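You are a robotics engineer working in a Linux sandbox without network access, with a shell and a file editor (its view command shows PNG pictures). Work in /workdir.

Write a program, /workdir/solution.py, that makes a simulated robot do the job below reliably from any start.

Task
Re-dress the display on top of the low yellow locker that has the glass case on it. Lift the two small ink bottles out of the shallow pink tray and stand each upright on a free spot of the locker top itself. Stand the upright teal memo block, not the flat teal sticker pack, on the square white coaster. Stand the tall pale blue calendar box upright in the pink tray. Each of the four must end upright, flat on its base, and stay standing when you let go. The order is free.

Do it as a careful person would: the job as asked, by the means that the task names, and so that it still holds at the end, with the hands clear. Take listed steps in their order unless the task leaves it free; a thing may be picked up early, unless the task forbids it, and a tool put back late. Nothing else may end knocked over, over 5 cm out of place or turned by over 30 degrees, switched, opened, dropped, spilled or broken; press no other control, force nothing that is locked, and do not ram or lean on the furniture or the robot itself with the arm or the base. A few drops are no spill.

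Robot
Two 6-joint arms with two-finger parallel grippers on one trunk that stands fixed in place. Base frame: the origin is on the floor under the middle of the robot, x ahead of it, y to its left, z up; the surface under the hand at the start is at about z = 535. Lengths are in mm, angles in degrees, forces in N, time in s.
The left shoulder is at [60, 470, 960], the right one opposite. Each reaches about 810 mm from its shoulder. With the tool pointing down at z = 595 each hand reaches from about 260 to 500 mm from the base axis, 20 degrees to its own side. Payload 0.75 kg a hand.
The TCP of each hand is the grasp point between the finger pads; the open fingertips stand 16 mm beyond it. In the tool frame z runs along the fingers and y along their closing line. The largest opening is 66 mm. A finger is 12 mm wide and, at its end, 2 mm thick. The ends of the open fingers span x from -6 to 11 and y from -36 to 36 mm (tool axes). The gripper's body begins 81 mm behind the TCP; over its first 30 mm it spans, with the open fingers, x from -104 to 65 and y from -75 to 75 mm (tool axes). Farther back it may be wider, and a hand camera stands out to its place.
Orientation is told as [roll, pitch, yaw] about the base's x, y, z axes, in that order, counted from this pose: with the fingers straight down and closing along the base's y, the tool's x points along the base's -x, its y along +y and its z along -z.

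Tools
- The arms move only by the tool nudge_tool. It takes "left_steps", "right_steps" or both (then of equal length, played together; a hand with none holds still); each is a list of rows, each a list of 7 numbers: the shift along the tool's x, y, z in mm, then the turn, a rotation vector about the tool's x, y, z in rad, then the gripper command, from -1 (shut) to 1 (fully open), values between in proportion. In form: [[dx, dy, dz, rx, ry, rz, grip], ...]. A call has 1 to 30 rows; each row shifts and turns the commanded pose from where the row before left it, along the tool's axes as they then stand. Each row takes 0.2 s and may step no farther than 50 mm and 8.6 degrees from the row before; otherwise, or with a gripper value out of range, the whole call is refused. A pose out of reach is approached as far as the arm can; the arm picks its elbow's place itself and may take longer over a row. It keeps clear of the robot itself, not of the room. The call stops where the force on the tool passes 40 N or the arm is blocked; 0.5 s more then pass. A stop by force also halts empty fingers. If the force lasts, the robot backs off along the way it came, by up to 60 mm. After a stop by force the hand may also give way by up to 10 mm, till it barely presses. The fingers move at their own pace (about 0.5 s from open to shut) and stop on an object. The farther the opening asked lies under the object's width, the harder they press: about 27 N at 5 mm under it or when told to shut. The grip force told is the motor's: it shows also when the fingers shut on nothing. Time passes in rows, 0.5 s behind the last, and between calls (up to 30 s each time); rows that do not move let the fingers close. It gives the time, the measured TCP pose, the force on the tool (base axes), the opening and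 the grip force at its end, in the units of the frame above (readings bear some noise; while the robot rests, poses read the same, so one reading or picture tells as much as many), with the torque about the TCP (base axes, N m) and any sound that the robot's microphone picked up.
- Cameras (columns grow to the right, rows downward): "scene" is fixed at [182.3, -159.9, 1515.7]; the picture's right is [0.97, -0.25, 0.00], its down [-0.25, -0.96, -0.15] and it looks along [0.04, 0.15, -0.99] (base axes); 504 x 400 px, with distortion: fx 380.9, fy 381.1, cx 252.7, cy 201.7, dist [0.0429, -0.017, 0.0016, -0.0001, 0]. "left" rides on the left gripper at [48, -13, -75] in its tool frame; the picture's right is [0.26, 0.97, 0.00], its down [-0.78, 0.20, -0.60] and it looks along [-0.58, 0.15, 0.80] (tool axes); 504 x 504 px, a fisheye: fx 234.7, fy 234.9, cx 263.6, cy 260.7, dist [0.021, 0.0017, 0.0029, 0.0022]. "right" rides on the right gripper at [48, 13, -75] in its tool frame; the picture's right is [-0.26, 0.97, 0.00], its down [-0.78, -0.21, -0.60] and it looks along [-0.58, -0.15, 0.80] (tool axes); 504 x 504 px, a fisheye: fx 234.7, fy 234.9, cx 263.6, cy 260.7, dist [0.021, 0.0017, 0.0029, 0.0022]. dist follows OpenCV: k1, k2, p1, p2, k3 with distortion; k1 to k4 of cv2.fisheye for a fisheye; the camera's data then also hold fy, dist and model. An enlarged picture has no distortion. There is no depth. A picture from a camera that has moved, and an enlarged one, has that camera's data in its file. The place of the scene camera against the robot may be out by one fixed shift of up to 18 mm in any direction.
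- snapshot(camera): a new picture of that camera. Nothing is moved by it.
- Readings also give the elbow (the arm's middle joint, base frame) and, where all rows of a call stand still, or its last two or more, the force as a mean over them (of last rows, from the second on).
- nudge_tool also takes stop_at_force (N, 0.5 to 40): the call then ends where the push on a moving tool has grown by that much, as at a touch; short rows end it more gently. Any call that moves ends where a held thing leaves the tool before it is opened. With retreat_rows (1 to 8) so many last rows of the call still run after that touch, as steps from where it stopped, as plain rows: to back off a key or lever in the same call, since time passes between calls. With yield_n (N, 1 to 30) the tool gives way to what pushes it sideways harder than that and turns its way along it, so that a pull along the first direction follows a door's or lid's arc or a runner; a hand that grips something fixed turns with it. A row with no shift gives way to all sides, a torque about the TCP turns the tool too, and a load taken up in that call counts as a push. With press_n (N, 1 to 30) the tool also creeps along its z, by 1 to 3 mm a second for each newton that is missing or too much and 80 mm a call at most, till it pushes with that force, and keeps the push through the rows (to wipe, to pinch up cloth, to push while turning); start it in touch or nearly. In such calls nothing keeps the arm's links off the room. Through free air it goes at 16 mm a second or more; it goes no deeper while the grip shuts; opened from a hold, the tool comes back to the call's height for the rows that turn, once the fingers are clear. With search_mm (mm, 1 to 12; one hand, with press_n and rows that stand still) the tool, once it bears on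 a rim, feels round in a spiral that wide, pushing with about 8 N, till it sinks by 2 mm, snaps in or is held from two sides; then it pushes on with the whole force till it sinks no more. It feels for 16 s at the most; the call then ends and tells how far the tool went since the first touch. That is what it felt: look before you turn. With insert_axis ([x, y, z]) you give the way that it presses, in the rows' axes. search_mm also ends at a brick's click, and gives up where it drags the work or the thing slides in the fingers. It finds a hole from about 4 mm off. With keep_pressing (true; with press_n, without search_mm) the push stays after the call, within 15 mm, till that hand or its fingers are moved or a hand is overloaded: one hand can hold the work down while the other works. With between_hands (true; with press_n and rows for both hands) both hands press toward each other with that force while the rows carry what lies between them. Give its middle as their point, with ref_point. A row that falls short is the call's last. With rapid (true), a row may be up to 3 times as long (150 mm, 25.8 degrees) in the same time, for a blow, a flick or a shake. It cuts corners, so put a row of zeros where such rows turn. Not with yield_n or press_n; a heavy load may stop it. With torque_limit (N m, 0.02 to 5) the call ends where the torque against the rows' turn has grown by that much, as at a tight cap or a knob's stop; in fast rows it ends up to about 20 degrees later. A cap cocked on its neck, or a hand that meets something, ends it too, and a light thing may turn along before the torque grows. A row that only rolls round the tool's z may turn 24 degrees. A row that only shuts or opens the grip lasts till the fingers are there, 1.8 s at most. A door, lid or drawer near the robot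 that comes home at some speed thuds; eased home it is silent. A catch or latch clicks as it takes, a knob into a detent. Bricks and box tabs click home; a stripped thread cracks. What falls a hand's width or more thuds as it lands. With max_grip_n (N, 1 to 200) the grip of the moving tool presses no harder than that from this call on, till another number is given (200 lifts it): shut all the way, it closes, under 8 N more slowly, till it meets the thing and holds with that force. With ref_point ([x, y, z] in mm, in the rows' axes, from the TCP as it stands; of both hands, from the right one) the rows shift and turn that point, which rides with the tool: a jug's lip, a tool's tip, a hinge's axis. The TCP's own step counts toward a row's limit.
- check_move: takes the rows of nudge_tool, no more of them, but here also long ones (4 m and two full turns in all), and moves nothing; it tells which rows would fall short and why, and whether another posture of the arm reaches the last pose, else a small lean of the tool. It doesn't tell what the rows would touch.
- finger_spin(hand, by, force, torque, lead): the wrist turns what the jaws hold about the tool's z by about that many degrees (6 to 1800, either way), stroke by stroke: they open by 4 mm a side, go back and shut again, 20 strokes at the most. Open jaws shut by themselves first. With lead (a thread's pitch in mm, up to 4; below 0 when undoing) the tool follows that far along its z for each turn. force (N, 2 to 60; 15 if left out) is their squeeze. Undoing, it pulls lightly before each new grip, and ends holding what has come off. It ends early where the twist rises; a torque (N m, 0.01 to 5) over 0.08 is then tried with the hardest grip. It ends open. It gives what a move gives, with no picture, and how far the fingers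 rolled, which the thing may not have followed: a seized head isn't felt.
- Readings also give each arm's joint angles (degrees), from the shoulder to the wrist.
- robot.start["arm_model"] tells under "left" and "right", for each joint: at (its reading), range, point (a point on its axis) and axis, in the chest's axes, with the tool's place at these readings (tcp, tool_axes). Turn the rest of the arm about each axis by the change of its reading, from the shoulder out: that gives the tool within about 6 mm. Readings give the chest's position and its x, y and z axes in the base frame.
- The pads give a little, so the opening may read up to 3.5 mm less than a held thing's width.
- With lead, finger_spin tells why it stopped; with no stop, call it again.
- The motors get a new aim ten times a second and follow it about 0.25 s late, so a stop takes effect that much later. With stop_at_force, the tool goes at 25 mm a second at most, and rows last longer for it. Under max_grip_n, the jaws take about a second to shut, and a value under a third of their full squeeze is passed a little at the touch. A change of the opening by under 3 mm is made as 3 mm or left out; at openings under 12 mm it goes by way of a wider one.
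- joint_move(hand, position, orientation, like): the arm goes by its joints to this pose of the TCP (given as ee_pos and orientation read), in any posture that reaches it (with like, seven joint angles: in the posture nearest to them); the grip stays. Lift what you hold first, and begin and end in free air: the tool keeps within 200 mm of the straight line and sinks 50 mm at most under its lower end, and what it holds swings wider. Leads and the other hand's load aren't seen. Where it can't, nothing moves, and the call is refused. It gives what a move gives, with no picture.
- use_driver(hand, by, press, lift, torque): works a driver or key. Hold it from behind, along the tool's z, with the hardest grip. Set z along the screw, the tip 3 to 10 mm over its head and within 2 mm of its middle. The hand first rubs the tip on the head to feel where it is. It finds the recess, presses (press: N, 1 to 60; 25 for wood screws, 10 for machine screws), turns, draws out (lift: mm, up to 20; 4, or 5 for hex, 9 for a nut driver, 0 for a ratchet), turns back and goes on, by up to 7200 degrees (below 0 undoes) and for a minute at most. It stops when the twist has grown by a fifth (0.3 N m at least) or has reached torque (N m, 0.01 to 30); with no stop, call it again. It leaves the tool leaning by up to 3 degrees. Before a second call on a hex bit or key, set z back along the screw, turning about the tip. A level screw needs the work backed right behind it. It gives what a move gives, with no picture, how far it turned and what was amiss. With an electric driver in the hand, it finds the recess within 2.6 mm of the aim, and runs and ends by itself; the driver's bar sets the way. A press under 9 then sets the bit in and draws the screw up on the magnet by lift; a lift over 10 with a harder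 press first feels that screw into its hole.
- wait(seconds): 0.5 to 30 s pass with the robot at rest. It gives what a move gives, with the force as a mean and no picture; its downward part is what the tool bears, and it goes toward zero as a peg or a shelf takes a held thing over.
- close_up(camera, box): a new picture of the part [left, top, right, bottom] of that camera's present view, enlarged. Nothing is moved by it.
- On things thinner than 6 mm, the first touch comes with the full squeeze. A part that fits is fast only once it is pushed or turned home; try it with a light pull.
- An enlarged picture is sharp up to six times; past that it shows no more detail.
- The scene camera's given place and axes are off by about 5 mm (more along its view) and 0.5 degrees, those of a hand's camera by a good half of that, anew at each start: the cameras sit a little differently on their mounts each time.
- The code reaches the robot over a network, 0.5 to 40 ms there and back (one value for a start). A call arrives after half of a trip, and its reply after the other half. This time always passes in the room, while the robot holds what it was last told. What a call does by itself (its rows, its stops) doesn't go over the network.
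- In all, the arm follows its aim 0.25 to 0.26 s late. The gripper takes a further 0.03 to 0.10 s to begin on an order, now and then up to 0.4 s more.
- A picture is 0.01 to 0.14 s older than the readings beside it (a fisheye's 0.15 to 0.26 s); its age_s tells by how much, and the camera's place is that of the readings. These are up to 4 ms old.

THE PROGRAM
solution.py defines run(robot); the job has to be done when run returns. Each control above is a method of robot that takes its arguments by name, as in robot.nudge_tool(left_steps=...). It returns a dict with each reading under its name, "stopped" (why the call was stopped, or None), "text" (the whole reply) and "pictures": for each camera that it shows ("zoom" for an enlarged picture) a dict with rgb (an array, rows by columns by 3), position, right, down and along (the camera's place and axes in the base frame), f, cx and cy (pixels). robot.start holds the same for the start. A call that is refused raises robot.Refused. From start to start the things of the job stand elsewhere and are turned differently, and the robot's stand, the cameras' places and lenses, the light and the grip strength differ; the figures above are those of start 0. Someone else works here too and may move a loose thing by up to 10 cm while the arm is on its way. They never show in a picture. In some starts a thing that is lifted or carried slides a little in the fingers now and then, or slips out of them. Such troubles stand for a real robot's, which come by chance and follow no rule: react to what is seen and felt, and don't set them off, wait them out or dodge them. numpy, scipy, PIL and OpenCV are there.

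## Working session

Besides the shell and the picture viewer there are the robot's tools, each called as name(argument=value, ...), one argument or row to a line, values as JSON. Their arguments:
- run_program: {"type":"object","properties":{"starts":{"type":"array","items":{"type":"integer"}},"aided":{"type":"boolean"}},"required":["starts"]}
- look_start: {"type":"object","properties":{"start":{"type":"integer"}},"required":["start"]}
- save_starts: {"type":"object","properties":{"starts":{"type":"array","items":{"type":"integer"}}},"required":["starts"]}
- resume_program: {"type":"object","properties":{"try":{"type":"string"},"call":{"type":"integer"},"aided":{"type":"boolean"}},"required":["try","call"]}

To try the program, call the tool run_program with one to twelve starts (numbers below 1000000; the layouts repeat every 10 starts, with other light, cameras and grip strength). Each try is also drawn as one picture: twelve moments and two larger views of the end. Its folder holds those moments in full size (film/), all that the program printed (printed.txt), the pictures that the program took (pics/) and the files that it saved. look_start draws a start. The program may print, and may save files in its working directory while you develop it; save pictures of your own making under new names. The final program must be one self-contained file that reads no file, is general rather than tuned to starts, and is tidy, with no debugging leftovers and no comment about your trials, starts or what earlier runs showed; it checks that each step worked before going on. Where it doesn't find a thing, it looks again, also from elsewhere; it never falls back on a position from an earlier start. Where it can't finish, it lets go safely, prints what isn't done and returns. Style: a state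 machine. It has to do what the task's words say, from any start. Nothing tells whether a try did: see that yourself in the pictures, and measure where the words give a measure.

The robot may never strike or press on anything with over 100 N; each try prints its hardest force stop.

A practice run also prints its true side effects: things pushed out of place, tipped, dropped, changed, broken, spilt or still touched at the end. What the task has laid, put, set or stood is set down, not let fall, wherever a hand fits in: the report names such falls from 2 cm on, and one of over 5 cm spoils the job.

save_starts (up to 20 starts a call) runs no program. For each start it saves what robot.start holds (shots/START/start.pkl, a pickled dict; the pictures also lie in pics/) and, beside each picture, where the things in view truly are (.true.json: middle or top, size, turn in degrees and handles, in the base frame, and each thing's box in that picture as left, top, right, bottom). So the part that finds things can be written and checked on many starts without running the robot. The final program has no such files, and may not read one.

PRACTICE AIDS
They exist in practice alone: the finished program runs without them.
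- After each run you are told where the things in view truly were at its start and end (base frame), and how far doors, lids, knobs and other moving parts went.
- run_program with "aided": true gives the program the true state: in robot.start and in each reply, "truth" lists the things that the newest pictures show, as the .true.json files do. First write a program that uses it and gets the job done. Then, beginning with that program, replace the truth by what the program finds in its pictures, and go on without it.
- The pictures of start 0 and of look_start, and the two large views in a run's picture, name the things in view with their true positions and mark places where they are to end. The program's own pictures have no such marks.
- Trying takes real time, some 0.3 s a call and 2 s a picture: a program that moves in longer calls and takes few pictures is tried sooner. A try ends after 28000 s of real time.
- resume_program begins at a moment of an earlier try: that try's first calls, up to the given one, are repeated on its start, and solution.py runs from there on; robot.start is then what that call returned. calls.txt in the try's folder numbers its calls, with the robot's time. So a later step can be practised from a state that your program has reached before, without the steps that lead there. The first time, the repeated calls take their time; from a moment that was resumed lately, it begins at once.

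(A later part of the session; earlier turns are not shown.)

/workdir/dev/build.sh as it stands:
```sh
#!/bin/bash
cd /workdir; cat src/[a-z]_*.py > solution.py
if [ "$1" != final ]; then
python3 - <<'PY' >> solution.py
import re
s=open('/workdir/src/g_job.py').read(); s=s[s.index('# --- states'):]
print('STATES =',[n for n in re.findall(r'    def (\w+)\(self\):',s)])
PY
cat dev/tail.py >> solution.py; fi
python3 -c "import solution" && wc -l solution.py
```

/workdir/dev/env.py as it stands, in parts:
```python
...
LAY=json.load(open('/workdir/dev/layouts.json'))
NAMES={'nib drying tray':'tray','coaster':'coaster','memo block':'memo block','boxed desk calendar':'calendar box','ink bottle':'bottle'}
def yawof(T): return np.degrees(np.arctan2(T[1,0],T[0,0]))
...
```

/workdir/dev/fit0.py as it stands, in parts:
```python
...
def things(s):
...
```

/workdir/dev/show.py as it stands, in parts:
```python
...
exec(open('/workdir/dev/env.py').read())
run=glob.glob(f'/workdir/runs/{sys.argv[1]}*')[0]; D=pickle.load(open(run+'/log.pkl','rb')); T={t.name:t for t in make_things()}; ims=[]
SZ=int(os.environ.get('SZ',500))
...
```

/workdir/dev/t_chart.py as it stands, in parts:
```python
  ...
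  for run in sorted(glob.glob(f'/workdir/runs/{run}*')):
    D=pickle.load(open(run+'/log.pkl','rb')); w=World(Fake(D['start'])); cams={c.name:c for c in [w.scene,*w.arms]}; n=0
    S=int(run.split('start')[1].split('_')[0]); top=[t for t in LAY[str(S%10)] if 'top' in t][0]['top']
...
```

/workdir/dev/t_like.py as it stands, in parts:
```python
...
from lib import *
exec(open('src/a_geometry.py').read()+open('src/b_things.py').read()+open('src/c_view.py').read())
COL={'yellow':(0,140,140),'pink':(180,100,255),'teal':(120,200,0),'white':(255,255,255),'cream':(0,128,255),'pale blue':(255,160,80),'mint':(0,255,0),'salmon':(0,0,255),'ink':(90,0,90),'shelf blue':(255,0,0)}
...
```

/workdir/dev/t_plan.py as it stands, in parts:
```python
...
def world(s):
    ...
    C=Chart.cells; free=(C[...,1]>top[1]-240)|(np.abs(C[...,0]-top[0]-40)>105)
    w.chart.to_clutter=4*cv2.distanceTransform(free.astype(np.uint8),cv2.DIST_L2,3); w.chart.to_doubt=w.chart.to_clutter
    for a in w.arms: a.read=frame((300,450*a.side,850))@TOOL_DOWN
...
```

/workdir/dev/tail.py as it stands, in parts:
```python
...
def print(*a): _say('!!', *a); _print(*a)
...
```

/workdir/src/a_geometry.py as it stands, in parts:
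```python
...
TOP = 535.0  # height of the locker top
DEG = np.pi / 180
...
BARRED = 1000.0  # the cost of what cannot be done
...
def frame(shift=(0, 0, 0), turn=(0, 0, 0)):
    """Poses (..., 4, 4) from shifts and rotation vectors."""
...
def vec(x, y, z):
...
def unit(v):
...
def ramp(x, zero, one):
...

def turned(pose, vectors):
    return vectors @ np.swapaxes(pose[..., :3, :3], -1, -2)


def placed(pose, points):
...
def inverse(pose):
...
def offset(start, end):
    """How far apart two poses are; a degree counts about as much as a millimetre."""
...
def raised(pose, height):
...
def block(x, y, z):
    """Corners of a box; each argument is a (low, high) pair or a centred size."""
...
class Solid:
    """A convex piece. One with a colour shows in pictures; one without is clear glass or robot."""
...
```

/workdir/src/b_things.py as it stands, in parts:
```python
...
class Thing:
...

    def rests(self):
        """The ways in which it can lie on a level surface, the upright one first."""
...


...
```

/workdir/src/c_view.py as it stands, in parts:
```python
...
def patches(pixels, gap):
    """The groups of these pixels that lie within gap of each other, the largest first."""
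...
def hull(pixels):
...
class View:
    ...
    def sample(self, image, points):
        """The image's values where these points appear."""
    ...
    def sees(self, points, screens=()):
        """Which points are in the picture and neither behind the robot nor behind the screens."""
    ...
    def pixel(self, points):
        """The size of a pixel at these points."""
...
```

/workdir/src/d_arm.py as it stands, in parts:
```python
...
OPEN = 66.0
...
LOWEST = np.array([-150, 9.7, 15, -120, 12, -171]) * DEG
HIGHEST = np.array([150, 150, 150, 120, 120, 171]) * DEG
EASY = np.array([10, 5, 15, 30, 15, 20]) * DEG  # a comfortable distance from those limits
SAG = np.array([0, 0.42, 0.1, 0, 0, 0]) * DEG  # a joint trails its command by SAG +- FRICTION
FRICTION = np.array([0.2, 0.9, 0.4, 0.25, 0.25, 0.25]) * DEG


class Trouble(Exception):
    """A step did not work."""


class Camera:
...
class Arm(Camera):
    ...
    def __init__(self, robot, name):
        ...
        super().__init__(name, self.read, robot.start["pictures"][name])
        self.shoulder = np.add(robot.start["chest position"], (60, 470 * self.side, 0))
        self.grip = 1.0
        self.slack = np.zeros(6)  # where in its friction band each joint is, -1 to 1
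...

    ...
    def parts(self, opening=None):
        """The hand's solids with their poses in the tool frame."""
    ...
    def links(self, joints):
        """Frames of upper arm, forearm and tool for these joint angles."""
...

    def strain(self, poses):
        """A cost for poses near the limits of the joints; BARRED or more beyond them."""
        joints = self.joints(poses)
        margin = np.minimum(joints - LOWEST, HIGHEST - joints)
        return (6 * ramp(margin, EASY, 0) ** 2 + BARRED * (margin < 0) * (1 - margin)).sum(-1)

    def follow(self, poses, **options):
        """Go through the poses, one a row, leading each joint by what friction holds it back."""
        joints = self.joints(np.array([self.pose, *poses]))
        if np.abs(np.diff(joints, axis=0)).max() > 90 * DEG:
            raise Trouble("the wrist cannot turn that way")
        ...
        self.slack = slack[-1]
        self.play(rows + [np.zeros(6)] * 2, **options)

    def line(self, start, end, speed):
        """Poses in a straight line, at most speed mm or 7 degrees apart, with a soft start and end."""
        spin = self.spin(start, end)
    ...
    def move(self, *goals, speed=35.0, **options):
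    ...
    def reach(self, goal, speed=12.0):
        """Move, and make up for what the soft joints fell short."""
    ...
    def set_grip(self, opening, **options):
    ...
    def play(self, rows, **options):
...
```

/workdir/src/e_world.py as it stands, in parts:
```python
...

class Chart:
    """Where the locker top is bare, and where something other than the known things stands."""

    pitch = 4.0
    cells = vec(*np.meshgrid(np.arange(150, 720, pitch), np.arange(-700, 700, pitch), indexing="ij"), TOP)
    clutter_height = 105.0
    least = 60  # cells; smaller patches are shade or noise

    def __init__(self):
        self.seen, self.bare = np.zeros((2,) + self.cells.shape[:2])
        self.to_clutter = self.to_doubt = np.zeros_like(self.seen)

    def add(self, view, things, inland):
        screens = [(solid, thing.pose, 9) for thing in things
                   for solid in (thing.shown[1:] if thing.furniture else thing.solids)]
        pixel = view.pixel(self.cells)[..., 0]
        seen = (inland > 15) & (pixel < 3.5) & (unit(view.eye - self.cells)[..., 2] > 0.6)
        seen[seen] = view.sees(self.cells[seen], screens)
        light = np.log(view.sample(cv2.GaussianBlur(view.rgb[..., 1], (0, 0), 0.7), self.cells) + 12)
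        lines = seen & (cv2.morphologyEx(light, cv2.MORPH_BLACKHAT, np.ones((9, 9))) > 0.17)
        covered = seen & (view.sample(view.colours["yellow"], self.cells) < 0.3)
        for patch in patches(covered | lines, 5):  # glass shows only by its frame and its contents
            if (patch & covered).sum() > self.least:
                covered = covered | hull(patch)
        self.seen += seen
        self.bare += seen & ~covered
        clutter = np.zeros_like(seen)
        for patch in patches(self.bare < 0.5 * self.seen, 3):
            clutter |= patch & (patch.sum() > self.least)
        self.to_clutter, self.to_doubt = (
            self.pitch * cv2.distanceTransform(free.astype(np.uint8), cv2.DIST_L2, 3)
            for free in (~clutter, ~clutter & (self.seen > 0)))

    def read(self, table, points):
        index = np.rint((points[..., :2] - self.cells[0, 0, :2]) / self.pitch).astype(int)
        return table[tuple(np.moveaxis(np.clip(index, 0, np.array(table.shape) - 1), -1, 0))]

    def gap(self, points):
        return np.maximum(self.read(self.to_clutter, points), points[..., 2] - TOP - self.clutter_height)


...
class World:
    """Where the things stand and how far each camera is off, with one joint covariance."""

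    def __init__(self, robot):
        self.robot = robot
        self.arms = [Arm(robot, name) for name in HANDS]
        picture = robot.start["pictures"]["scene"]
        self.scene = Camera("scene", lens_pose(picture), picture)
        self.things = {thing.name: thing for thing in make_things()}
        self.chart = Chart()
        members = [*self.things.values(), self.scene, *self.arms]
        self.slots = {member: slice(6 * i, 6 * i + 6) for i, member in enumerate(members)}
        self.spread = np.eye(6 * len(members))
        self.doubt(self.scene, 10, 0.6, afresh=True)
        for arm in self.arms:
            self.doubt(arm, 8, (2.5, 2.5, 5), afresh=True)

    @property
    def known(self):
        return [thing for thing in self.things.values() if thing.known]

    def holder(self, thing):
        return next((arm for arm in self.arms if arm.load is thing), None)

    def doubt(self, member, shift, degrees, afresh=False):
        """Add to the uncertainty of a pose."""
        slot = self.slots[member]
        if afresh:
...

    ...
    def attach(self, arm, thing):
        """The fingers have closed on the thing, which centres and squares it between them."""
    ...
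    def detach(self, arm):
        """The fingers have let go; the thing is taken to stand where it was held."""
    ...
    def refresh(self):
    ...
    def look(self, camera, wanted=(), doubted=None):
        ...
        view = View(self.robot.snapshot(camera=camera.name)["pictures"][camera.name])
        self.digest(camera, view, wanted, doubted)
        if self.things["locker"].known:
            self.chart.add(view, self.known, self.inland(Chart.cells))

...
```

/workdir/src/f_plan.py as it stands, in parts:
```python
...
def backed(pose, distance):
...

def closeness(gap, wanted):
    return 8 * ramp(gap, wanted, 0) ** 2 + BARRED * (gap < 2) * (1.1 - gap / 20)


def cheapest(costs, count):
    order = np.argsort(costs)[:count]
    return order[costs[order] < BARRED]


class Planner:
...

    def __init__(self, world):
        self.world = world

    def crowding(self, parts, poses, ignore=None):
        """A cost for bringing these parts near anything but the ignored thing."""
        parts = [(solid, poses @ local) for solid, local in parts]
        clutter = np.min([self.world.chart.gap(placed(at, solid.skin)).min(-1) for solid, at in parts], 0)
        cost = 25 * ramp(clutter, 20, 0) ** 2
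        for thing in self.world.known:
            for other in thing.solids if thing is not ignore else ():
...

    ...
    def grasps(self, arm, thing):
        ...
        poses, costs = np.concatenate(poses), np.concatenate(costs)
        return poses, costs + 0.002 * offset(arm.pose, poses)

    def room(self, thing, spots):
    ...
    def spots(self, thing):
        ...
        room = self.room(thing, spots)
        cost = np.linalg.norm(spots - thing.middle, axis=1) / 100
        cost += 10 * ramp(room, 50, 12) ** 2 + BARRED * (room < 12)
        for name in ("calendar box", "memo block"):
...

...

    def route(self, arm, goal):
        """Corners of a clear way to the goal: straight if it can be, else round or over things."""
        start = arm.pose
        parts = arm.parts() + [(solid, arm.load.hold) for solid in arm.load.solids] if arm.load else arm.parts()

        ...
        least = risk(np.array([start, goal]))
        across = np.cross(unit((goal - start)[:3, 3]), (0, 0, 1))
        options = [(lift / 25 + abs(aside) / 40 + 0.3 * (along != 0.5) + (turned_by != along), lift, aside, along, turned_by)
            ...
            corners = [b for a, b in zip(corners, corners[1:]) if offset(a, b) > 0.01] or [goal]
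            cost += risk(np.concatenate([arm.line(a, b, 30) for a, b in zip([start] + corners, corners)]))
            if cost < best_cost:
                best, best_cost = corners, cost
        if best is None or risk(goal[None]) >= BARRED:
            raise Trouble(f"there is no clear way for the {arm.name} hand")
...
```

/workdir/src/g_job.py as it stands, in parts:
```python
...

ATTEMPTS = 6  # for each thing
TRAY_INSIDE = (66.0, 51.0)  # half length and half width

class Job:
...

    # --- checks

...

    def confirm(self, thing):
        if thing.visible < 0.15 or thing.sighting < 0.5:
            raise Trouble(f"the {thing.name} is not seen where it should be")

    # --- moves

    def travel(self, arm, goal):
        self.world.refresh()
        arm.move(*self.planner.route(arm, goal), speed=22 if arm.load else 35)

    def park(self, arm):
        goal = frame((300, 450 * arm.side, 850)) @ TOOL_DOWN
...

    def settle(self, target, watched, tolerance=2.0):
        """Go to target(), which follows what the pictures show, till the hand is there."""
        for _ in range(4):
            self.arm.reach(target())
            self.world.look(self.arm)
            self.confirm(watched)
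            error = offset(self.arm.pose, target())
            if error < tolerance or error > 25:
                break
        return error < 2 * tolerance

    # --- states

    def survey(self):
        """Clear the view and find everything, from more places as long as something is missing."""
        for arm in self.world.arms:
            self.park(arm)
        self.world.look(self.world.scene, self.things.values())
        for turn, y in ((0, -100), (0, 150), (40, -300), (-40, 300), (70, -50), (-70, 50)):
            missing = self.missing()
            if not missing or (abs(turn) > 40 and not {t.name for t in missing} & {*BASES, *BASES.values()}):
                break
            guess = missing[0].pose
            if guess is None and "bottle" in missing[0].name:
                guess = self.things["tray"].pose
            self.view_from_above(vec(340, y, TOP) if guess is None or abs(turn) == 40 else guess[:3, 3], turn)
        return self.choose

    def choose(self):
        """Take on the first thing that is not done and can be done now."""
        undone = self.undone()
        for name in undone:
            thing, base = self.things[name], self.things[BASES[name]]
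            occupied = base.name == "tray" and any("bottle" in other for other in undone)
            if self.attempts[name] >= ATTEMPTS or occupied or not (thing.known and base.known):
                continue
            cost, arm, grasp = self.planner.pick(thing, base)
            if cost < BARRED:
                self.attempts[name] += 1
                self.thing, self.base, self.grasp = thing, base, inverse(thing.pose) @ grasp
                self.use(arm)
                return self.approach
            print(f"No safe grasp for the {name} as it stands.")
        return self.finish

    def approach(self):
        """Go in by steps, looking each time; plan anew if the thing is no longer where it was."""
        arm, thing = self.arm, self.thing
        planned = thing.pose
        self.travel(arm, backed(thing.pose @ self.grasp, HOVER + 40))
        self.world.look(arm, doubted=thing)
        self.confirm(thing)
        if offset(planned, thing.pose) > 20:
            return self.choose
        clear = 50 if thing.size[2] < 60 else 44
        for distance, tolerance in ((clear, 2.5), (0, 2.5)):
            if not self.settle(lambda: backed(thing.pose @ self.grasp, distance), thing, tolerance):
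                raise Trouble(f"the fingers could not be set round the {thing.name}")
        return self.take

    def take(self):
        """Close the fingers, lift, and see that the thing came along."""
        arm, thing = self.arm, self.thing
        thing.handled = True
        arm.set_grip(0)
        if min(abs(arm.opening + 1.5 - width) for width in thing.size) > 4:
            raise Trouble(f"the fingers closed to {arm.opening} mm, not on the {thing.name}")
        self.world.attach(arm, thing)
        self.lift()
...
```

```bash
cd /workdir && for s in 1 3 4 8; do echo "--- $s"; awk '/pick (memo|cal)/{print substr($0,1,140)} /== carry/{c=1} c&&/look/{print substr($0,1,170); c=0} /!!/{print}' runs/008_start$s/log.txt | tail -8; done; grep -n -B12 '!! carry' runs/008_start4/log.txt | cut -c1-200
```

```text
--- 1
#22 look r 0.2s [-4.9 11.6  3.1  3.1 -3.6 -2.1] cal 69/26 whi 73/61 hold [   7.    -5.2   36.9    0.8 -170.8    1.5]
#63 look r 0.2s [-7.5 16.2  0.9  2.7 -1.9 -1.3] tra 100/22 whi 50/14 bla 95/47 hold [   8.4   -5.9   38.     1.  -167.1    1. ]
pick calendar box 0.3s cost 0.6 right at [ 472.8 -247.8  535.2] tool z [0.0, 0.0, -1.0] q [27.1 18.8 70.5 -3.3 40.7 50.9]
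#96 look r 0.2s [-3.7 16.8  3.8  2.4 -1.4 -1.9] loc 85/19 tra 100/28 cal 95/88 hold [ -1.   -2.1  89.  177.3   0.2  -0. ]
pick memo block 0.1s cost 2.1 left at [535.7 238.8 535.4] tool z [0.2, -0.07, -0.98] q [-26.5  15.4  65.5   3.1  28.1  -9.7]
#127 look l 0.2s [-5.4  1.5 -1.9  0.6 -2.2 -8.8] coa 95/63 mem 100/65 tal 86/41 hold [  18.7   -0.9   78.4 -178.9   -0.1   18. ]
--- 3
!! approach: the fingers could not be set round the white-capped bottle
!! approach: the fingers could not be set round the white-capped bottle
#45 look r 0.1s [ 3.7  4.7 -2.7 -3.3 -0.9  4.7] whi 96/71 hold [   1.    -1.4   38.  -126.3 -124.5    3.6]
#77 look r 0.2s [ 1.9 -1.3 -3.9 -1.5 -0.9  4. ] cal 88/34 whi 95/50 bla 95/54 hold [   3.4   -1.4   32.6 -123.4 -125.3    5.9]
pick calendar box 0.2s cost 0.5 right at [ 421.1 -223.5  535. ] tool z [0.0, 0.0, -1.0] q [34.2 24.1 82.8  2.8 31.1 26.3]
#116 look r 0.2s [-1.4  0.2 -7.1 -0.9 -1.7  3.4] loc 95/13 tra 92/28 coa 100/34 cal 77/60 hold [  0.4  -0.2  89.9   0.6 179.6  -0.4]
pick memo block 0.2s cost 1.9 left at [557.4 271.2 535.1] tool z [0.1, -0.18, -0.98] q [-18.8  13.   59.6 -13.9  35.2  52.5]
#167 look l 1.3s [-1.7  5.   0.1  1.4  0.7 -3.9] coa 100/65 mem 100/62 whi 64/88 bla 16/28 tal 89/52 hold [ 17.7   2.7  78.7 178.8   0.9 -18.8]
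--- 4
#80 look r 0.2s [-3.2 -4.8  2.2 -0.3  0.9  1.2] loc 38/10 cal 25/24 whi 67/80 bla 68/38 hold [   1.2   -0.2   38.2 -124.5 -124.2    7.4]
pick calendar box 0.5s cost 5.0 right at [ 531.7 -267.   535.2] tool z [0.0, 0.0, -1.0] q [  24.9   14.    58.8   -0.2   44.3 -114.7]
#117 look r 0.2s [-0.5 -5.   1.9 -1.1  0.5  1.5] loc 86/16 tra 100/28 mem 42/17 cal 100/53 tal 42/58 low 50/11 hold [ 10.3   0.4  91.    0.2 179.3  -0.3]
pick memo block 0.2s cost 30.1 left at [544.4 187.6 535.4] tool z [0.17, -0.26, -0.95] q [ -26.9   12.    58.6  -20.2   26.8 -136.6]
#168 look l 0.2s [-7.8 -0.7 -0.4  1.4  0.1 -2.7] tra 100/43 coa 100/11 mem 100/52 pin 75/61 tal 75/11 low 100/22 hold [-26.6   0.2  78.9  -0.7 161.4   1. ]
!! carry: the coaster is not seen where it should be
pick memo block 0.4s cost 1.2 left at [393.4 101.1 539.1] tool z [0.0, 0.0, -1.0] q [ -47.    15.4   63.3   -0.9   40.7 -120.7]
#194 look l 0.2s [-2.4  2.3 -0.2  1.9  0.3 -2.7] loc 69/14 tra 100/33 coa 100/47 mem 100/72 hold [ -0.3   1.1  79.7  -0.4 179.9   0. ]
--- 8
#24 look r 0.2s [-5.7  2.8 -0.6  0.5  1.3 -4.3] loc 75/13 cal 78/28 whi 91/54 hold [-12.4   0.2  30.1 116.7 117.3  18.7]
#65 look r 0.2s [-8.1  0.5  0.6  0.7  2.4 -4.3] tra 100/18 mem 40/12 cal 100/26 bla 100/38 tea 85/26 pin 77/34 tal 61/36 low 66/41 hold [ -5.5   0.2  34.2   0.8 173.9   0
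pick calendar box 0.6s cost 3.4 right at [ 466.  -324.9  535.3] tool z [0.08, 0.06, -0.99] q [ 19.1  25.1  88.    1.7  19.5 155. ]
#118 look r 0.3s [-5.3  0.8  0.6  1.   2.7 -3.7] loc 95/12 tra 100/28 mem 95/52 cal 100/63 bla 92/30 tea 76/50 pin 64/53 tal 72/50 hold [  -7.3   -0.2   88.7 -179.2   -0.
pick memo block 0.3s cost 6.8 left at [517.3 179.2 535.1] tool z [0.21, 0.05, -0.98] q [-35.9  12.3  57.   15.5  37.9 -78.5]
#154 look l 0.2s [-5.8 14.3 -1.8  0.8  0.7 -0.2] loc 48/13 tra 93/33 coa 95/63 mem 100/70 cal 100/14 bla 33/14 hold [  16.2    4.6   81.7   -0.4 -168.1    5. ]
221-#161  move l 2 [545.6 187.6 619.4] err [-0.7 -0.1 -1.  -0.1 -0.  -0.1] F [ 16.9  -8.9 -12.2] w 66.1
222-#162 look l 0.2s [-4.   0.3 -1.7  1.4  0.7 -3.3] tra 80/10 coa 100/34 mem 100/100 tea 66/34 pin 68/96 tal 77/50 low 100/11
223-== take
224-  put memo block [545.3 187.3 535.4] yaw 123 up 1.00 score 0.75
225-== lift
226-#164  move l 5 [545.4 187.6 646.2] err [-4.4  2.8 -7.7  0.7  0.6 -0.1] F [ 17.6  -7.9 -16.2] w 29.5
227-#165  move l 3 [545.4 187.6 646.2] err [ 0.  -0.3 -0.8 -0.1  0.3  0.1] F [ -1.4  -0.2 -10.6] w 29.5
228-#166 look l 0.2s [-4.1  0.3 -1.3  1.6  0.9 -3.2] tra 100/22 coa 100/34 mem 100/50 pin 71/26 tal 86/61 low 100/22 hold [-26.3   0.3  79.   -0.4 161.7   1. ]
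229-== carry
230-  route 0.1s [446. 188. 646.] [386. 108. 646.] [386. 108. 646.]
231-#167  move l 20 [386.3 108.5 646.2] err [ 5.3 -1.2  7.4 -0.4 -1.4 -0.4] F [-10.9   8.8   7.3] w 29.5
232-#168 look l 0.2s [-7.8 -0.7 -0.4  1.4  0.1 -2.7] tra 100/43 coa 100/11 mem 100/52 pin 75/61 tal 75/11 low 100/22 hold [-26.6   0.2  78.9  -0.7 161.4   1. ]
233:!! carry: the coaster is not seen where it should be
```

```bash
cd /workdir && python3 - <<'E'
def sub(p,old,new,count=1):
    p='/workdir/src/'+p; s=open(p).read(); assert old in s,(p,old); open(p,'w').write(s.replace(old,new,count))
def cut(p,a,b,new):
    p='/workdir/src/'+p; s=open(p).read(); i=s.index(a); j=s.index(b,i) if b else len(s); open(p,'w').write(s[:i]+new+s[j:])

# ---- arm
sub('d_arm.py','''FRICTION = np.array([0.2, 0.9, 0.4, 0.25, 0.25, 0.25]) * DEG
''','''FRICTION = np.array([0.2, 0.9, 0.4, 0.25, 0.25, 0.25]) * DEG
BEAM = Solid(block((-200, 177), 2000, (-182, -97)), pitch=2000)  # it carries the arms; from the chest
# Balls (x, y, z, radius) on forearm and hand that have to stay off that beam.
FOREARM_BALLS = np.array([(x, 0, 0, 26) for x in (150, 200, 250, 300)], float)
HAND_BALLS = np.array([(0, 0, -160, 28), (0, 0, -120, 28), (-78, 0, -112, 24), (50, 0, -77, 8),
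                       (0, 50, -95, 15), (0, -50, -95, 15)], float)
''')
sub('d_arm.py','''        self.shoulder = np.add(robot.start["chest position"], (60, 470 * self.side, 0))
''','''        self.chest = frame(robot.start["chest position"])
        self.shoulder = self.chest[:3, 3] + (60, 470 * self.side, 0)
''')
cut('d_arm.py','    def strain(','    def follow(','''    def strain(self, poses):
        """A cost for poses near the joints' limits or the robot's body; BARRED or more beyond."""
        joints = self.joints(poses)
        margin = np.minimum(joints - LOWEST, HIGHEST - joints)
        cost = (6 * ramp(margin, EASY, 0) ** 2 + BARRED * (margin < 0) * (1 - margin)).sum(-1)
        gap = np.min([(BEAM.distance(self.chest, placed(link, balls[:, :3])) - balls[:, 3]).min(-1)
                      for link, balls in zip(self.links(joints)[1:], (FOREARM_BALLS, HAND_BALLS))], 0)
        return cost + closeness(gap - 4, 25)

''')
sub('d_arm.py','''        self.play(rows + [np.zeros(6)] * 2, **options)
''','''        self.play(rows + [np.zeros(6)] * 2, **options)
        if offset(self.pose, poses[-1]) > 35:
            raise Trouble(f"the {self.name} arm fell short of its goal")
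''')
cut('f_plan.py','def closeness(','def cheapest(','')
sub('a_geometry.py','def turned(','''def closeness(gap, wanted):
    """A cost that grows as a gap shrinks below the wanted one, and bars a touch."""
    return 8 * ramp(gap, wanted, 0) ** 2 + BARRED * (gap < 2) * (1.1 - gap / 20)


def turned(''')

# ---- chart
cut('e_world.py','class Chart:','SURE = ','''class Chart:
    """Where the locker top is bare, and where something other than the known things stands."""

    pitch = 4.0
    cells = vec(*np.meshgrid(np.arange(150, 720, pitch), np.arange(-700, 700, pitch), indexing="ij"), TOP)
    clutter_height = 105.0
    least = 60  # cells; a smaller patch is shade or noise

    def __init__(self):
        self.seen, self.bare = np.zeros((2,) + self.cells.shape[:2])
        self.faced = np.zeros(self.seen.shape, bool)  # in some picture, even if behind a known thing
        self.to_clutter = self.to_doubt = self.to_unknown = np.zeros_like(self.seen)

    def add(self, view, things, inland):
        screens = [(solid, thing.pose, 9) for thing in things
                   for solid in (thing.shown[1:] if thing.furniture else thing.solids)]
        steep = unit(view.eye - self.cells)[..., 2] > 0.6
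        seen = (inland > 15) & (view.pixel(self.cells)[..., 0] < 3.5) & steep
        seen[seen] = view.sees(self.cells[seen])
        self.faced |= seen
        seen[seen] = view.sees(self.cells[seen], screens)
        light = np.log(view.sample(cv2.GaussianBlur(view.rgb[..., 1], (0, 0), 0.7), self.cells) + 12)
        lines = seen & (cv2.morphologyEx(light, cv2.MORPH_BLACKHAT, np.ones((9, 9))) > 0.17)
        covered = seen & (view.sample(view.colours["yellow"], self.cells) < 0.3)
        for patch in patches(covered | lines, 5):  # glass shows only by its frame and its contents
            if (patch & covered).sum() > self.least:
                covered = covered | hull(patch)
        self.seen += seen
        self.bare += seen & ~covered
        clutter = np.zeros_like(seen)
        for patch in patches(self.bare < 0.5 * self.seen, 3):
            clutter |= patch & (patch.sum() > self.least)
        self.to_clutter, self.to_doubt, self.to_unknown = (
            self.pitch * cv2.distanceTransform(free.astype(np.uint8), cv2.DIST_L2, 3)
            for free in (~clutter, ~clutter & (self.seen > 0), self.faced | (inland <= 30)))

    def forget(self, thing):
        """What was taken for clutter round here may have been this thing."""
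        near = np.linalg.norm(self.cells - thing.pose[:3, 3], axis=-1) < 150
        near &= self.bare < 0.5 * self.seen
        self.seen[near] = self.bare[near] = self.faced[near] = 0

    def read(self, table, points):
        index = np.rint((points[..., :2] - self.cells[0, 0, :2]) / self.pitch).astype(int)
        return table[tuple(np.moveaxis(np.clip(index, 0, np.array(table.shape) - 1), -1, 0))]

    def crowding(self, points):
        """A cost for bringing sets of points near the clutter or down where no camera has looked."""
        clutter, unknown = (
            np.maximum(self.read(table, points), points[..., 2] - TOP - self.clutter_height).min(-1)
            for table in (self.to_clutter, self.to_unknown))
        return closeness(clutter - 4, 35) + 6 * ramp(unknown, 20, 0)


''')
sub('e_world.py','''        self.digest(camera, view, wanted, doubted)
        if self.things["locker"].known:
''','''        known = self.known
        self.digest(camera, view, wanted, doubted)
        for thing in self.known:
            if thing not in known and not thing.furniture:
                self.chart.forget(thing)
        if self.things["locker"].known:
''')
sub('f_plan.py','''        clutter = np.min([self.world.chart.gap(placed(at, solid.skin)).min(-1) for solid, at in parts], 0)
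        cost = 25 * ramp(clutter, 20, 0) ** 2
''','''        cost = np.max([self.world.chart.crowding(placed(at, solid.skin)) for solid, at in parts], 0)
''')
sub('f_plan.py','''        cost = np.linalg.norm(spots - thing.middle, axis=1) / 100
''','''        home = world.things[BASES[thing.name]]
        near = thing if home.furniture or not home.known else home
        cost = np.linalg.norm(spots - near.pose[:3, 3], axis=1) / 100
''')
sub('f_plan.py','''    def __init__(self, world):
        self.world = world
''','''    def __init__(self, world):
        self.world = world
        self.failed = []  # tool poses of grasps that did not work
''')
sub('f_plan.py','''        return poses, costs + 0.002 * offset(arm.pose, poses)
''','''        for pose in self.failed:
            costs = costs + 10 * ramp(offset(pose, poses), 25, 0)
        return poses, costs + 0.002 * offset(arm.pose, poses)
''')

# ---- job
cut('g_job.py','    def __init__(self, robot):','    # --- checks','''    def __init__(self, robot):
        self.world = World(robot)
        self.planner = Planner(self.world)
        self.things = self.world.things
        self.attempts = dict.fromkeys(BASES, 0)
        self.troubles = self.rounds = 0
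        self.setbacks = 0  # troubles since the present thing was taken
        self.arm = self.thing = self.base = None
        self.grasp = None  # the tool's pose in the thing's frame
        self.goal = None  # the thing's pose in its base's frame

    def run(self):
        state = self.survey
        while state:
            try:
                state = state()
            except (Trouble, self.world.robot.Refused) as trouble:
                print(f"{state.__name__}: {trouble}")
                self.troubles += 1
                state = self.recover if self.troubles < TROUBLES + 5 else None
        for name in self.undone():
            print(f"Not done: the {name} does not stand on the {BASES[name]}.")

''')
sub('g_job.py','ATTEMPTS = 6  # for each thing\n','ATTEMPTS = 7  # for each thing\nTROUBLES = 25  # in all\n')
sub('g_job.py','''    def confirm(self, thing):
        if thing.visible < 0.15 or thing.sighting < 0.5:
            raise Trouble(f"the {thing.name} is not seen where it should be")
''','''    def confirm(self, thing):
        if not thing.in_sight:
            raise Trouble(f"the {thing.name} is not seen where it should be")

    def in_the_way(self, base):
        """Whether a thing that belongs elsewhere is on this base."""
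        others = [self.things[name] for name in BASES if BASES[name] != base.name]
        return not base.furniture and any(
            gaps(other.solids[0], other.pose[None], base.solids[0], base.pose)[0] < 0
            if other.known else base.name == "tray" and "bottle" in other.name for other in others)
''')
sub('b_things.py','''    def rests(self):''','''    @property
    def in_sight(self):
        """Whether the last picture showed it where it is believed to be."""
        return self.visible >= 0.15 and self.sighting >= 0.5

    def fits(self, opening):
        """Whether fingers this far apart can be holding it."""
        return min(abs(opening + 1.5 - width) for width in self.size) < 4

    def rests(self):''')
cut('g_job.py','    def settle(','    # --- states','''    def settle(self, target, watched, tolerance=2.0):
        """Go to target(), which follows what the pictures show, till the hand is there."""
        for _ in range(4):
            self.arm.reach(target())
            self.world.look(self.arm, doubted=watched)
            self.confirm(watched)
            error = offset(self.arm.pose, target())
            if error < tolerance or error > 25:
                break
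        return error < 2 * tolerance

    def above(self, height):
        """The tool's pose that holds the thing this high over its goal."""
        return raised(self.base.pose @ self.goal, height) @ inverse(self.thing.hold)

    def face_base(self, over):
        """Go to this pose, or beside it where the held thing does not hide its base, and look."""
        arm = self.arm
        ahead, aside = unit(over[:3, 0] * (1, 1, 0)), unit(over[:3, 1] * (1, 1, 0)) * arm.side
        shifts = [25 * aside, -45 * ahead, 60 * aside, -60 * aside, 0 * aside]
        poses = frame(shifts[-1:] if self.base.furniture else shifts) @ over
        costs = self.planner.risk(arm, poses) + 3 * np.arange(len(poses))
        for pose in poses[cheapest(costs, 4)]:
            self.travel(arm, pose)
            self.world.look(arm, doubted=None if self.base.furniture else self.base)
            self.confirm(self.thing)
            if self.base.furniture or self.base.in_sight:
                return
        raise Trouble(f"the place on the {self.base.name} cannot be seen")

''')
cut('g_job.py','    def choose(self):',None,'''    def choose(self):
        """Take on the first thing that can be done now, by way of a free spot if need be."""
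        for name in self.undone() if self.troubles < TROUBLES else ():
            thing, home = self.things[name], self.things[BASES[name]]
            if self.attempts[name] >= ATTEMPTS or not (thing.known and home.known) or self.in_the_way(home):
                continue
            for base in dict.fromkeys((home, self.things["locker"])):
                cost, arm, grasp = self.planner.pick(thing, base)
                if cost < BARRED:
                    self.attempts[name] += 1
                    self.thing, self.base, self.grasp = thing, base, inverse(thing.pose) @ grasp
                    self.use(arm)
                    return self.approach
            print(f"No safe grasp for the {name} as it stands.")
        return self.finish

    def approach(self):
        """Go in by steps, looking each time; plan anew if the thing is no longer where it was."""
        arm, thing = self.arm, self.thing
        planned = thing.pose
        self.planner.failed.append(planned @ self.grasp)
        self.travel(arm, backed(planned @ self.grasp, HOVER + 40))
        self.world.look(arm, doubted=thing)
        self.confirm(thing)
        for distance in (48, 0):
            grasp = (thing.pose @ self.grasp)[None]
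            if offset(planned, thing.pose) > 20 or self.planner.access(arm, thing, grasp)[0] >= BARRED:
                return self.choose
            if not self.settle(lambda: backed(thing.pose @ self.grasp, distance), thing, 2.5):
                raise Trouble(f"the fingers could not be set round the {thing.name}")
        return self.take

    def take(self):
        """Close the fingers and feel that they hold the thing."""
        arm, thing = self.arm, self.thing
        thing.handled = True
        arm.set_grip(0)
        if not thing.fits(arm.opening):
            raise Trouble(f"the fingers closed to {arm.opening} mm, not on the {thing.name}")
        self.world.attach(arm, thing)
        self.setbacks = 0
        return self.lift

    def lift(self):
        """Raise the thing to carrying height and see that it came along."""
        arm, thing = self.arm, self.thing
        self.world.refresh()
        bottom = placed(thing.pose, thing.skin)[:, 2].min()
        arm.reach(raised(arm.pose, max(0, TOP + LIFT - bottom)))
        self.world.look(arm, doubted=thing)
        self.confirm(thing)
        return self.carry

    def carry(self):
        """Bring the thing over its place, and again if that is found to have changed."""
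        arm, thing, base = self.arm, self.thing, self.base
        for _ in range(4):
            goal = self.planner.pair(arm, thing, base, arm.pose[None], np.zeros(1))[2]
            if goal is None:
                raise Trouble(f"the {thing.name} cannot be brought to the {base.name} in this grasp")
            self.goal = inverse(base.pose) @ goal
            foreseen = self.planner.access(arm, thing, self.above(0)[None])[0]
            self.face_base(self.above(LIFT + TOP - goal[2, 3]))
            if self.in_the_way(base):
                raise Trouble(f"the {base.name} is not free")
            if (offset(goal, base.pose @ self.goal) < 15
                    and self.planner.access(arm, thing, self.above(0)[None])[0] < foreseen + 5
                    and (not base.furniture or self.planner.room(thing, goal[None, :3, 3])[0] > 8)):
                return self.set_down
        raise Trouble(f"the place for the {thing.name} keeps changing")

    def set_down(self):
        """Line the thing up, then lower it in small steps till the arm no longer follows."""
        arm, thing = self.arm, self.thing
        arm.move(self.above(LIFT + TOP - (self.base.pose @ self.goal)[2, 3]), speed=12)
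        for height in (16, 6):
            if not self.settle(lambda: self.above(height), thing):
                raise Trouble(f"the {thing.name} could not be lined up over the {self.base.name}")
        for _ in range(6):
            before = arm.pose[2, 3]
            height = before - self.above(0)[2, 3]
            arm.move(self.above(height - 4), speed=3)
            if before - arm.pose[2, 3] < 2.7 and height < 5:
                return self.release
        raise Trouble(f"the {thing.name} did not come to rest on the {self.base.name}")

    def put_down(self):
        """Lower the thing where it is till it rests."""
        arm = self.arm
        for _ in range(60):
            before = arm.pose[2, 3]
            arm.move(raised(arm.pose, -5), speed=4)
            if before - arm.pose[2, 3] < 2:
                break
        return self.release

    def release(self):
        """Open, draw back, and see that the thing stands."""
        arm, thing = self.arm, self.thing
        arm.set_grip(OPEN)
        self.world.detach(arm)
        arm.move(backed(arm.pose, HOVER + 15), speed=14)
        self.world.look(arm, doubted=thing)
        self.confirm(thing)
        return self.choose

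    def recover(self):
        """With the thing still in hand, try again or set it aside; else get clear and look anew."""
        arm, thing = self.arm, self.thing
        if arm is None:
            return self.survey
        if arm.load:
            arm.set_grip(0)
            if thing.fits(arm.opening):
                self.setbacks += 1
                if self.setbacks > 1:
                    self.base = self.things["locker"]
                if self.setbacks <= 4:
                    return self.lift if self.setbacks < 4 else self.put_down
        arm.set_grip(OPEN)
        self.world.detach(arm)
        if arm.pose[2, 3] < 740:
            arm.move(backed(arm.pose, 80), speed=14)
        self.world.look(arm, doubted=thing)
        for sought in (thing, self.base):
            if sought and not sought.furniture and not sought.in_sight:
                sought.known = False
        return self.survey

    def finish(self):
        """With the hands clear, see once more that everything stands; go on if it does not."""
        for arm in self.world.arms:
            self.park(arm)
        self.world.look(self.world.scene, self.things.values())
        self.rounds += 1
        if not self.undone() or self.rounds > 3 or self.troubles >= TROUBLES:
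            return None
        for name in self.undone():
            self.things[name].known = False
        return self.survey


def run(robot):
    Job(robot).run()
''')
sub('f_plan.py','''    def route(self, arm, goal):''','''    def risk(self, arm, poses):
        """A cost for passing through these poses with the hand as it is, and with what it holds."""
        load = [(solid, arm.load.hold) for solid in arm.load.solids] if arm.load else []
        return arm.strain(poses) + self.crowding(arm.parts() + load, poses, arm.load)

    def route(self, arm, goal):''')
cut('f_plan.py','        parts = arm.parts() + [(solid, arm.load.hold)','        across = ','''        ends = self.risk(arm, np.array([start, goal]))
        least = ends.max()
''')
sub('f_plan.py','''            cost += risk(np.concatenate([arm.line(a, b, 30) for a, b in zip([start] + corners, corners)]))
''','''            way = np.concatenate([arm.line(a, b, 30) for a, b in zip([start] + corners, corners)])
            cost += self.risk(arm, way).max()
''')
sub('f_plan.py','risk(goal[None]) >= BARRED','ends[1] >= BARRED')
E
sed -i 's/w.chart.to_doubt=w.chart.to_clutter/w.chart.to_doubt=w.chart.to_clutter; w.chart.to_unknown=w.chart.to_clutter*0+999/' dev/t_plan.py
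dev/build.sh && timeout 550 python3 dev/t_plan.py
```

```text
1418 solution.py
0 whi r c2 lean0 skew0 r2,2 z32 1s [ 454. -284.] | bla r c9 lean6 skew0 r2,2 z32 1s [294. -44.] | cal r c2 lean18 skew0 r2,2 z28 0s | mem l c1 lean6 skew0 r2,2 z28 0s
1 whi r c14 lean7 skew4 r2,2 z32 1s [ 342. -236.] | bla r c20 lean12 skew0 r2,3 z77 1s [ 390. -316.] | cal r c1 lean0 skew0 r2,2 z28 0s | mem l c2 lean12 skew0 r2,2 z28 0s
2 whi r c10 lean0 skew0 r2,3 z32 1s [ 486. -268.] | bla r c12 lean12 skew0 r2,3 z32 0s [ 454. -140.] | cal r c1 lean6 skew0 r2,2 z28 0s | mem l c1 lean12 skew0 r2,2 z28 0s
3 whi r c14 leannan skew0 r2,3 z127 2s [ 486. -316.] | bla r c23 lean18 skew0 r2,3 z32 1s [ 342. -316.] | cal r c1 lean0 skew0 r2,2 z28 0s | mem l c2 lean12 skew0 r2,3 z28 0s
4 whi r c4 lean6 skew0 r2,2 z32 1s [ 358. -252.] | bla r c23 lean18 skew0 r2,3 z32 1s [ 438. -300.] | cal r c4 lean0 skew0 r2,2 z28 1s | mem l c5 lean24 skew0 r2,3 z28 0s
5 whi r c12 lean12 skew0 r2,4 z77 2s [ 470. -300.] | bla r c24 lean12 skew0 r2,2 z32 1s [ 470. -172.] | cal r c0 lean6 skew0 r2,2 z28 0s | mem l c1 lean6 skew0 r2,3 z28 0s
6 whi r c7 lean12 skew0 r2,3 z32 1s [ 454. -188.] | bla r c12 lean6 skew0 r2,2 z32 1s [278. -28.] | cal r c1 lean6 skew0 r2,2 z28 0s | mem l c3 lean12 skew0 r2,2 z28 0s
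7 whi r c10 lean18 skew0 r2,2 z32 1s [ 470. -332.] | bla r c3 lean6 skew0 r2,2 z32 1s [ 326. -124.] | cal r c2 lean18 skew0 r2,2 z28 0s | mem l c1 lean0 skew0 r2,2 z28 0s
8 whi r c8 lean0 skew0 r2,3 z32 1s [ 438. -204.] | bla r c4 lean12 skew0 r2,2 z32 1s [ 310. -316.] | cal r c3 lean6 skew0 r2,3 z73 1s | mem l c11 lean18 skew4 r2,3 z28 1s
9 whi r c4 lean6 skew0 r2,2 z32 1s [ 358. -204.] | bla r c12 lean18 skew0 r2,3 z77 1s [ 406. -300.] | cal r c11 lean18 skew-4 r2,2 z28 0s | mem l c15 lean13 skew4 r2,3 z28 0s/workdir/dev/t_plan.py:24: RuntimeWarning: invalid value encountered in arccos
  out.append('%s %s c%.0f lean%.0f skew%.0f r%d,%d z%d %.0fs'%(n[:3],arm.name[0],cost,np.degrees(np.arccos(-g[2,2])),np.degrees(np.arcsin(g[2,1])),len(r1),len(r2),max(c[2,3] for c in r2)-end[2,3],time.time()-t0)+(' %s'%goal[:2,3] if b.furniture else ''))
```

```bash
cd /workdir && sed -i 's/self.failed = \[\]  # tool poses of grasps that did not work/self.tried = []  # tool poses of earlier grasps, not to be repeated if there are others/; s/for pose in self.failed:/for pose in self.tried:/' src/f_plan.py && sed -i 's/planner.failed/planner.tried/' src/g_job.py && dev/build.sh && cat > dev/rep.py <<'E'
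"""rep.py RUN: summary of aided runs"""
import sys,glob,pickle,numpy as np,re
np.set_printoptions(precision=0,suppress=True,linewidth=200)
for run in sorted(glob.glob(f'/workdir/runs/{sys.argv[1]}*')):
    D=pickle.load(open(run+'/log.pkl','rb')); txt=open(run+'/log.txt').read(); out=[run.split('/')[-1],'%d calls'%len(D['log'])]
    T=D['log'][-1][2].get('truth')
    if T:
        g=lambda n:[x for x in T if x['name']==n]
        for a,b in (('memo block','coaster'),('boxed desk calendar','nib drying tray')):
            if g(a) and g(b):
                A,B=g(a)[0],g(b)[0]; d=np.subtract(A['centre'],B['centre']); y=np.radians(A['yaw']); c,s=np.cos(y),np.sin(y)
                out.append('%s (%.0f,%.0f) y%.0f z%d t%d'%(a[:3],c*d[0]+s*d[1],c*d[1]-s*d[0],(A['yaw']-B['yaw']+45)%90-45,A['centre'][2],A['tilt']))
        out+=['bot %s t%d'%(np.array(x['centre']),x['tilt']) for x in g('ink bottle')]
    print(' | '.join(out))
    L=txt.split('\n'); last=''
    for l in L:
        if l.startswith('#'): last=l.split()[0]
        if l.startswith('!!') or 'Error' in l: print('    ',last,l[:170])
    print('     picks:',' '.join(re.sub(r'pick (\w{3}).* cost (\d+)\.\d ?(\w?).*',r'\1\2\3',l) for l in L if l.startswith('pick')))
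E
```

```text
1418 solution.py
```

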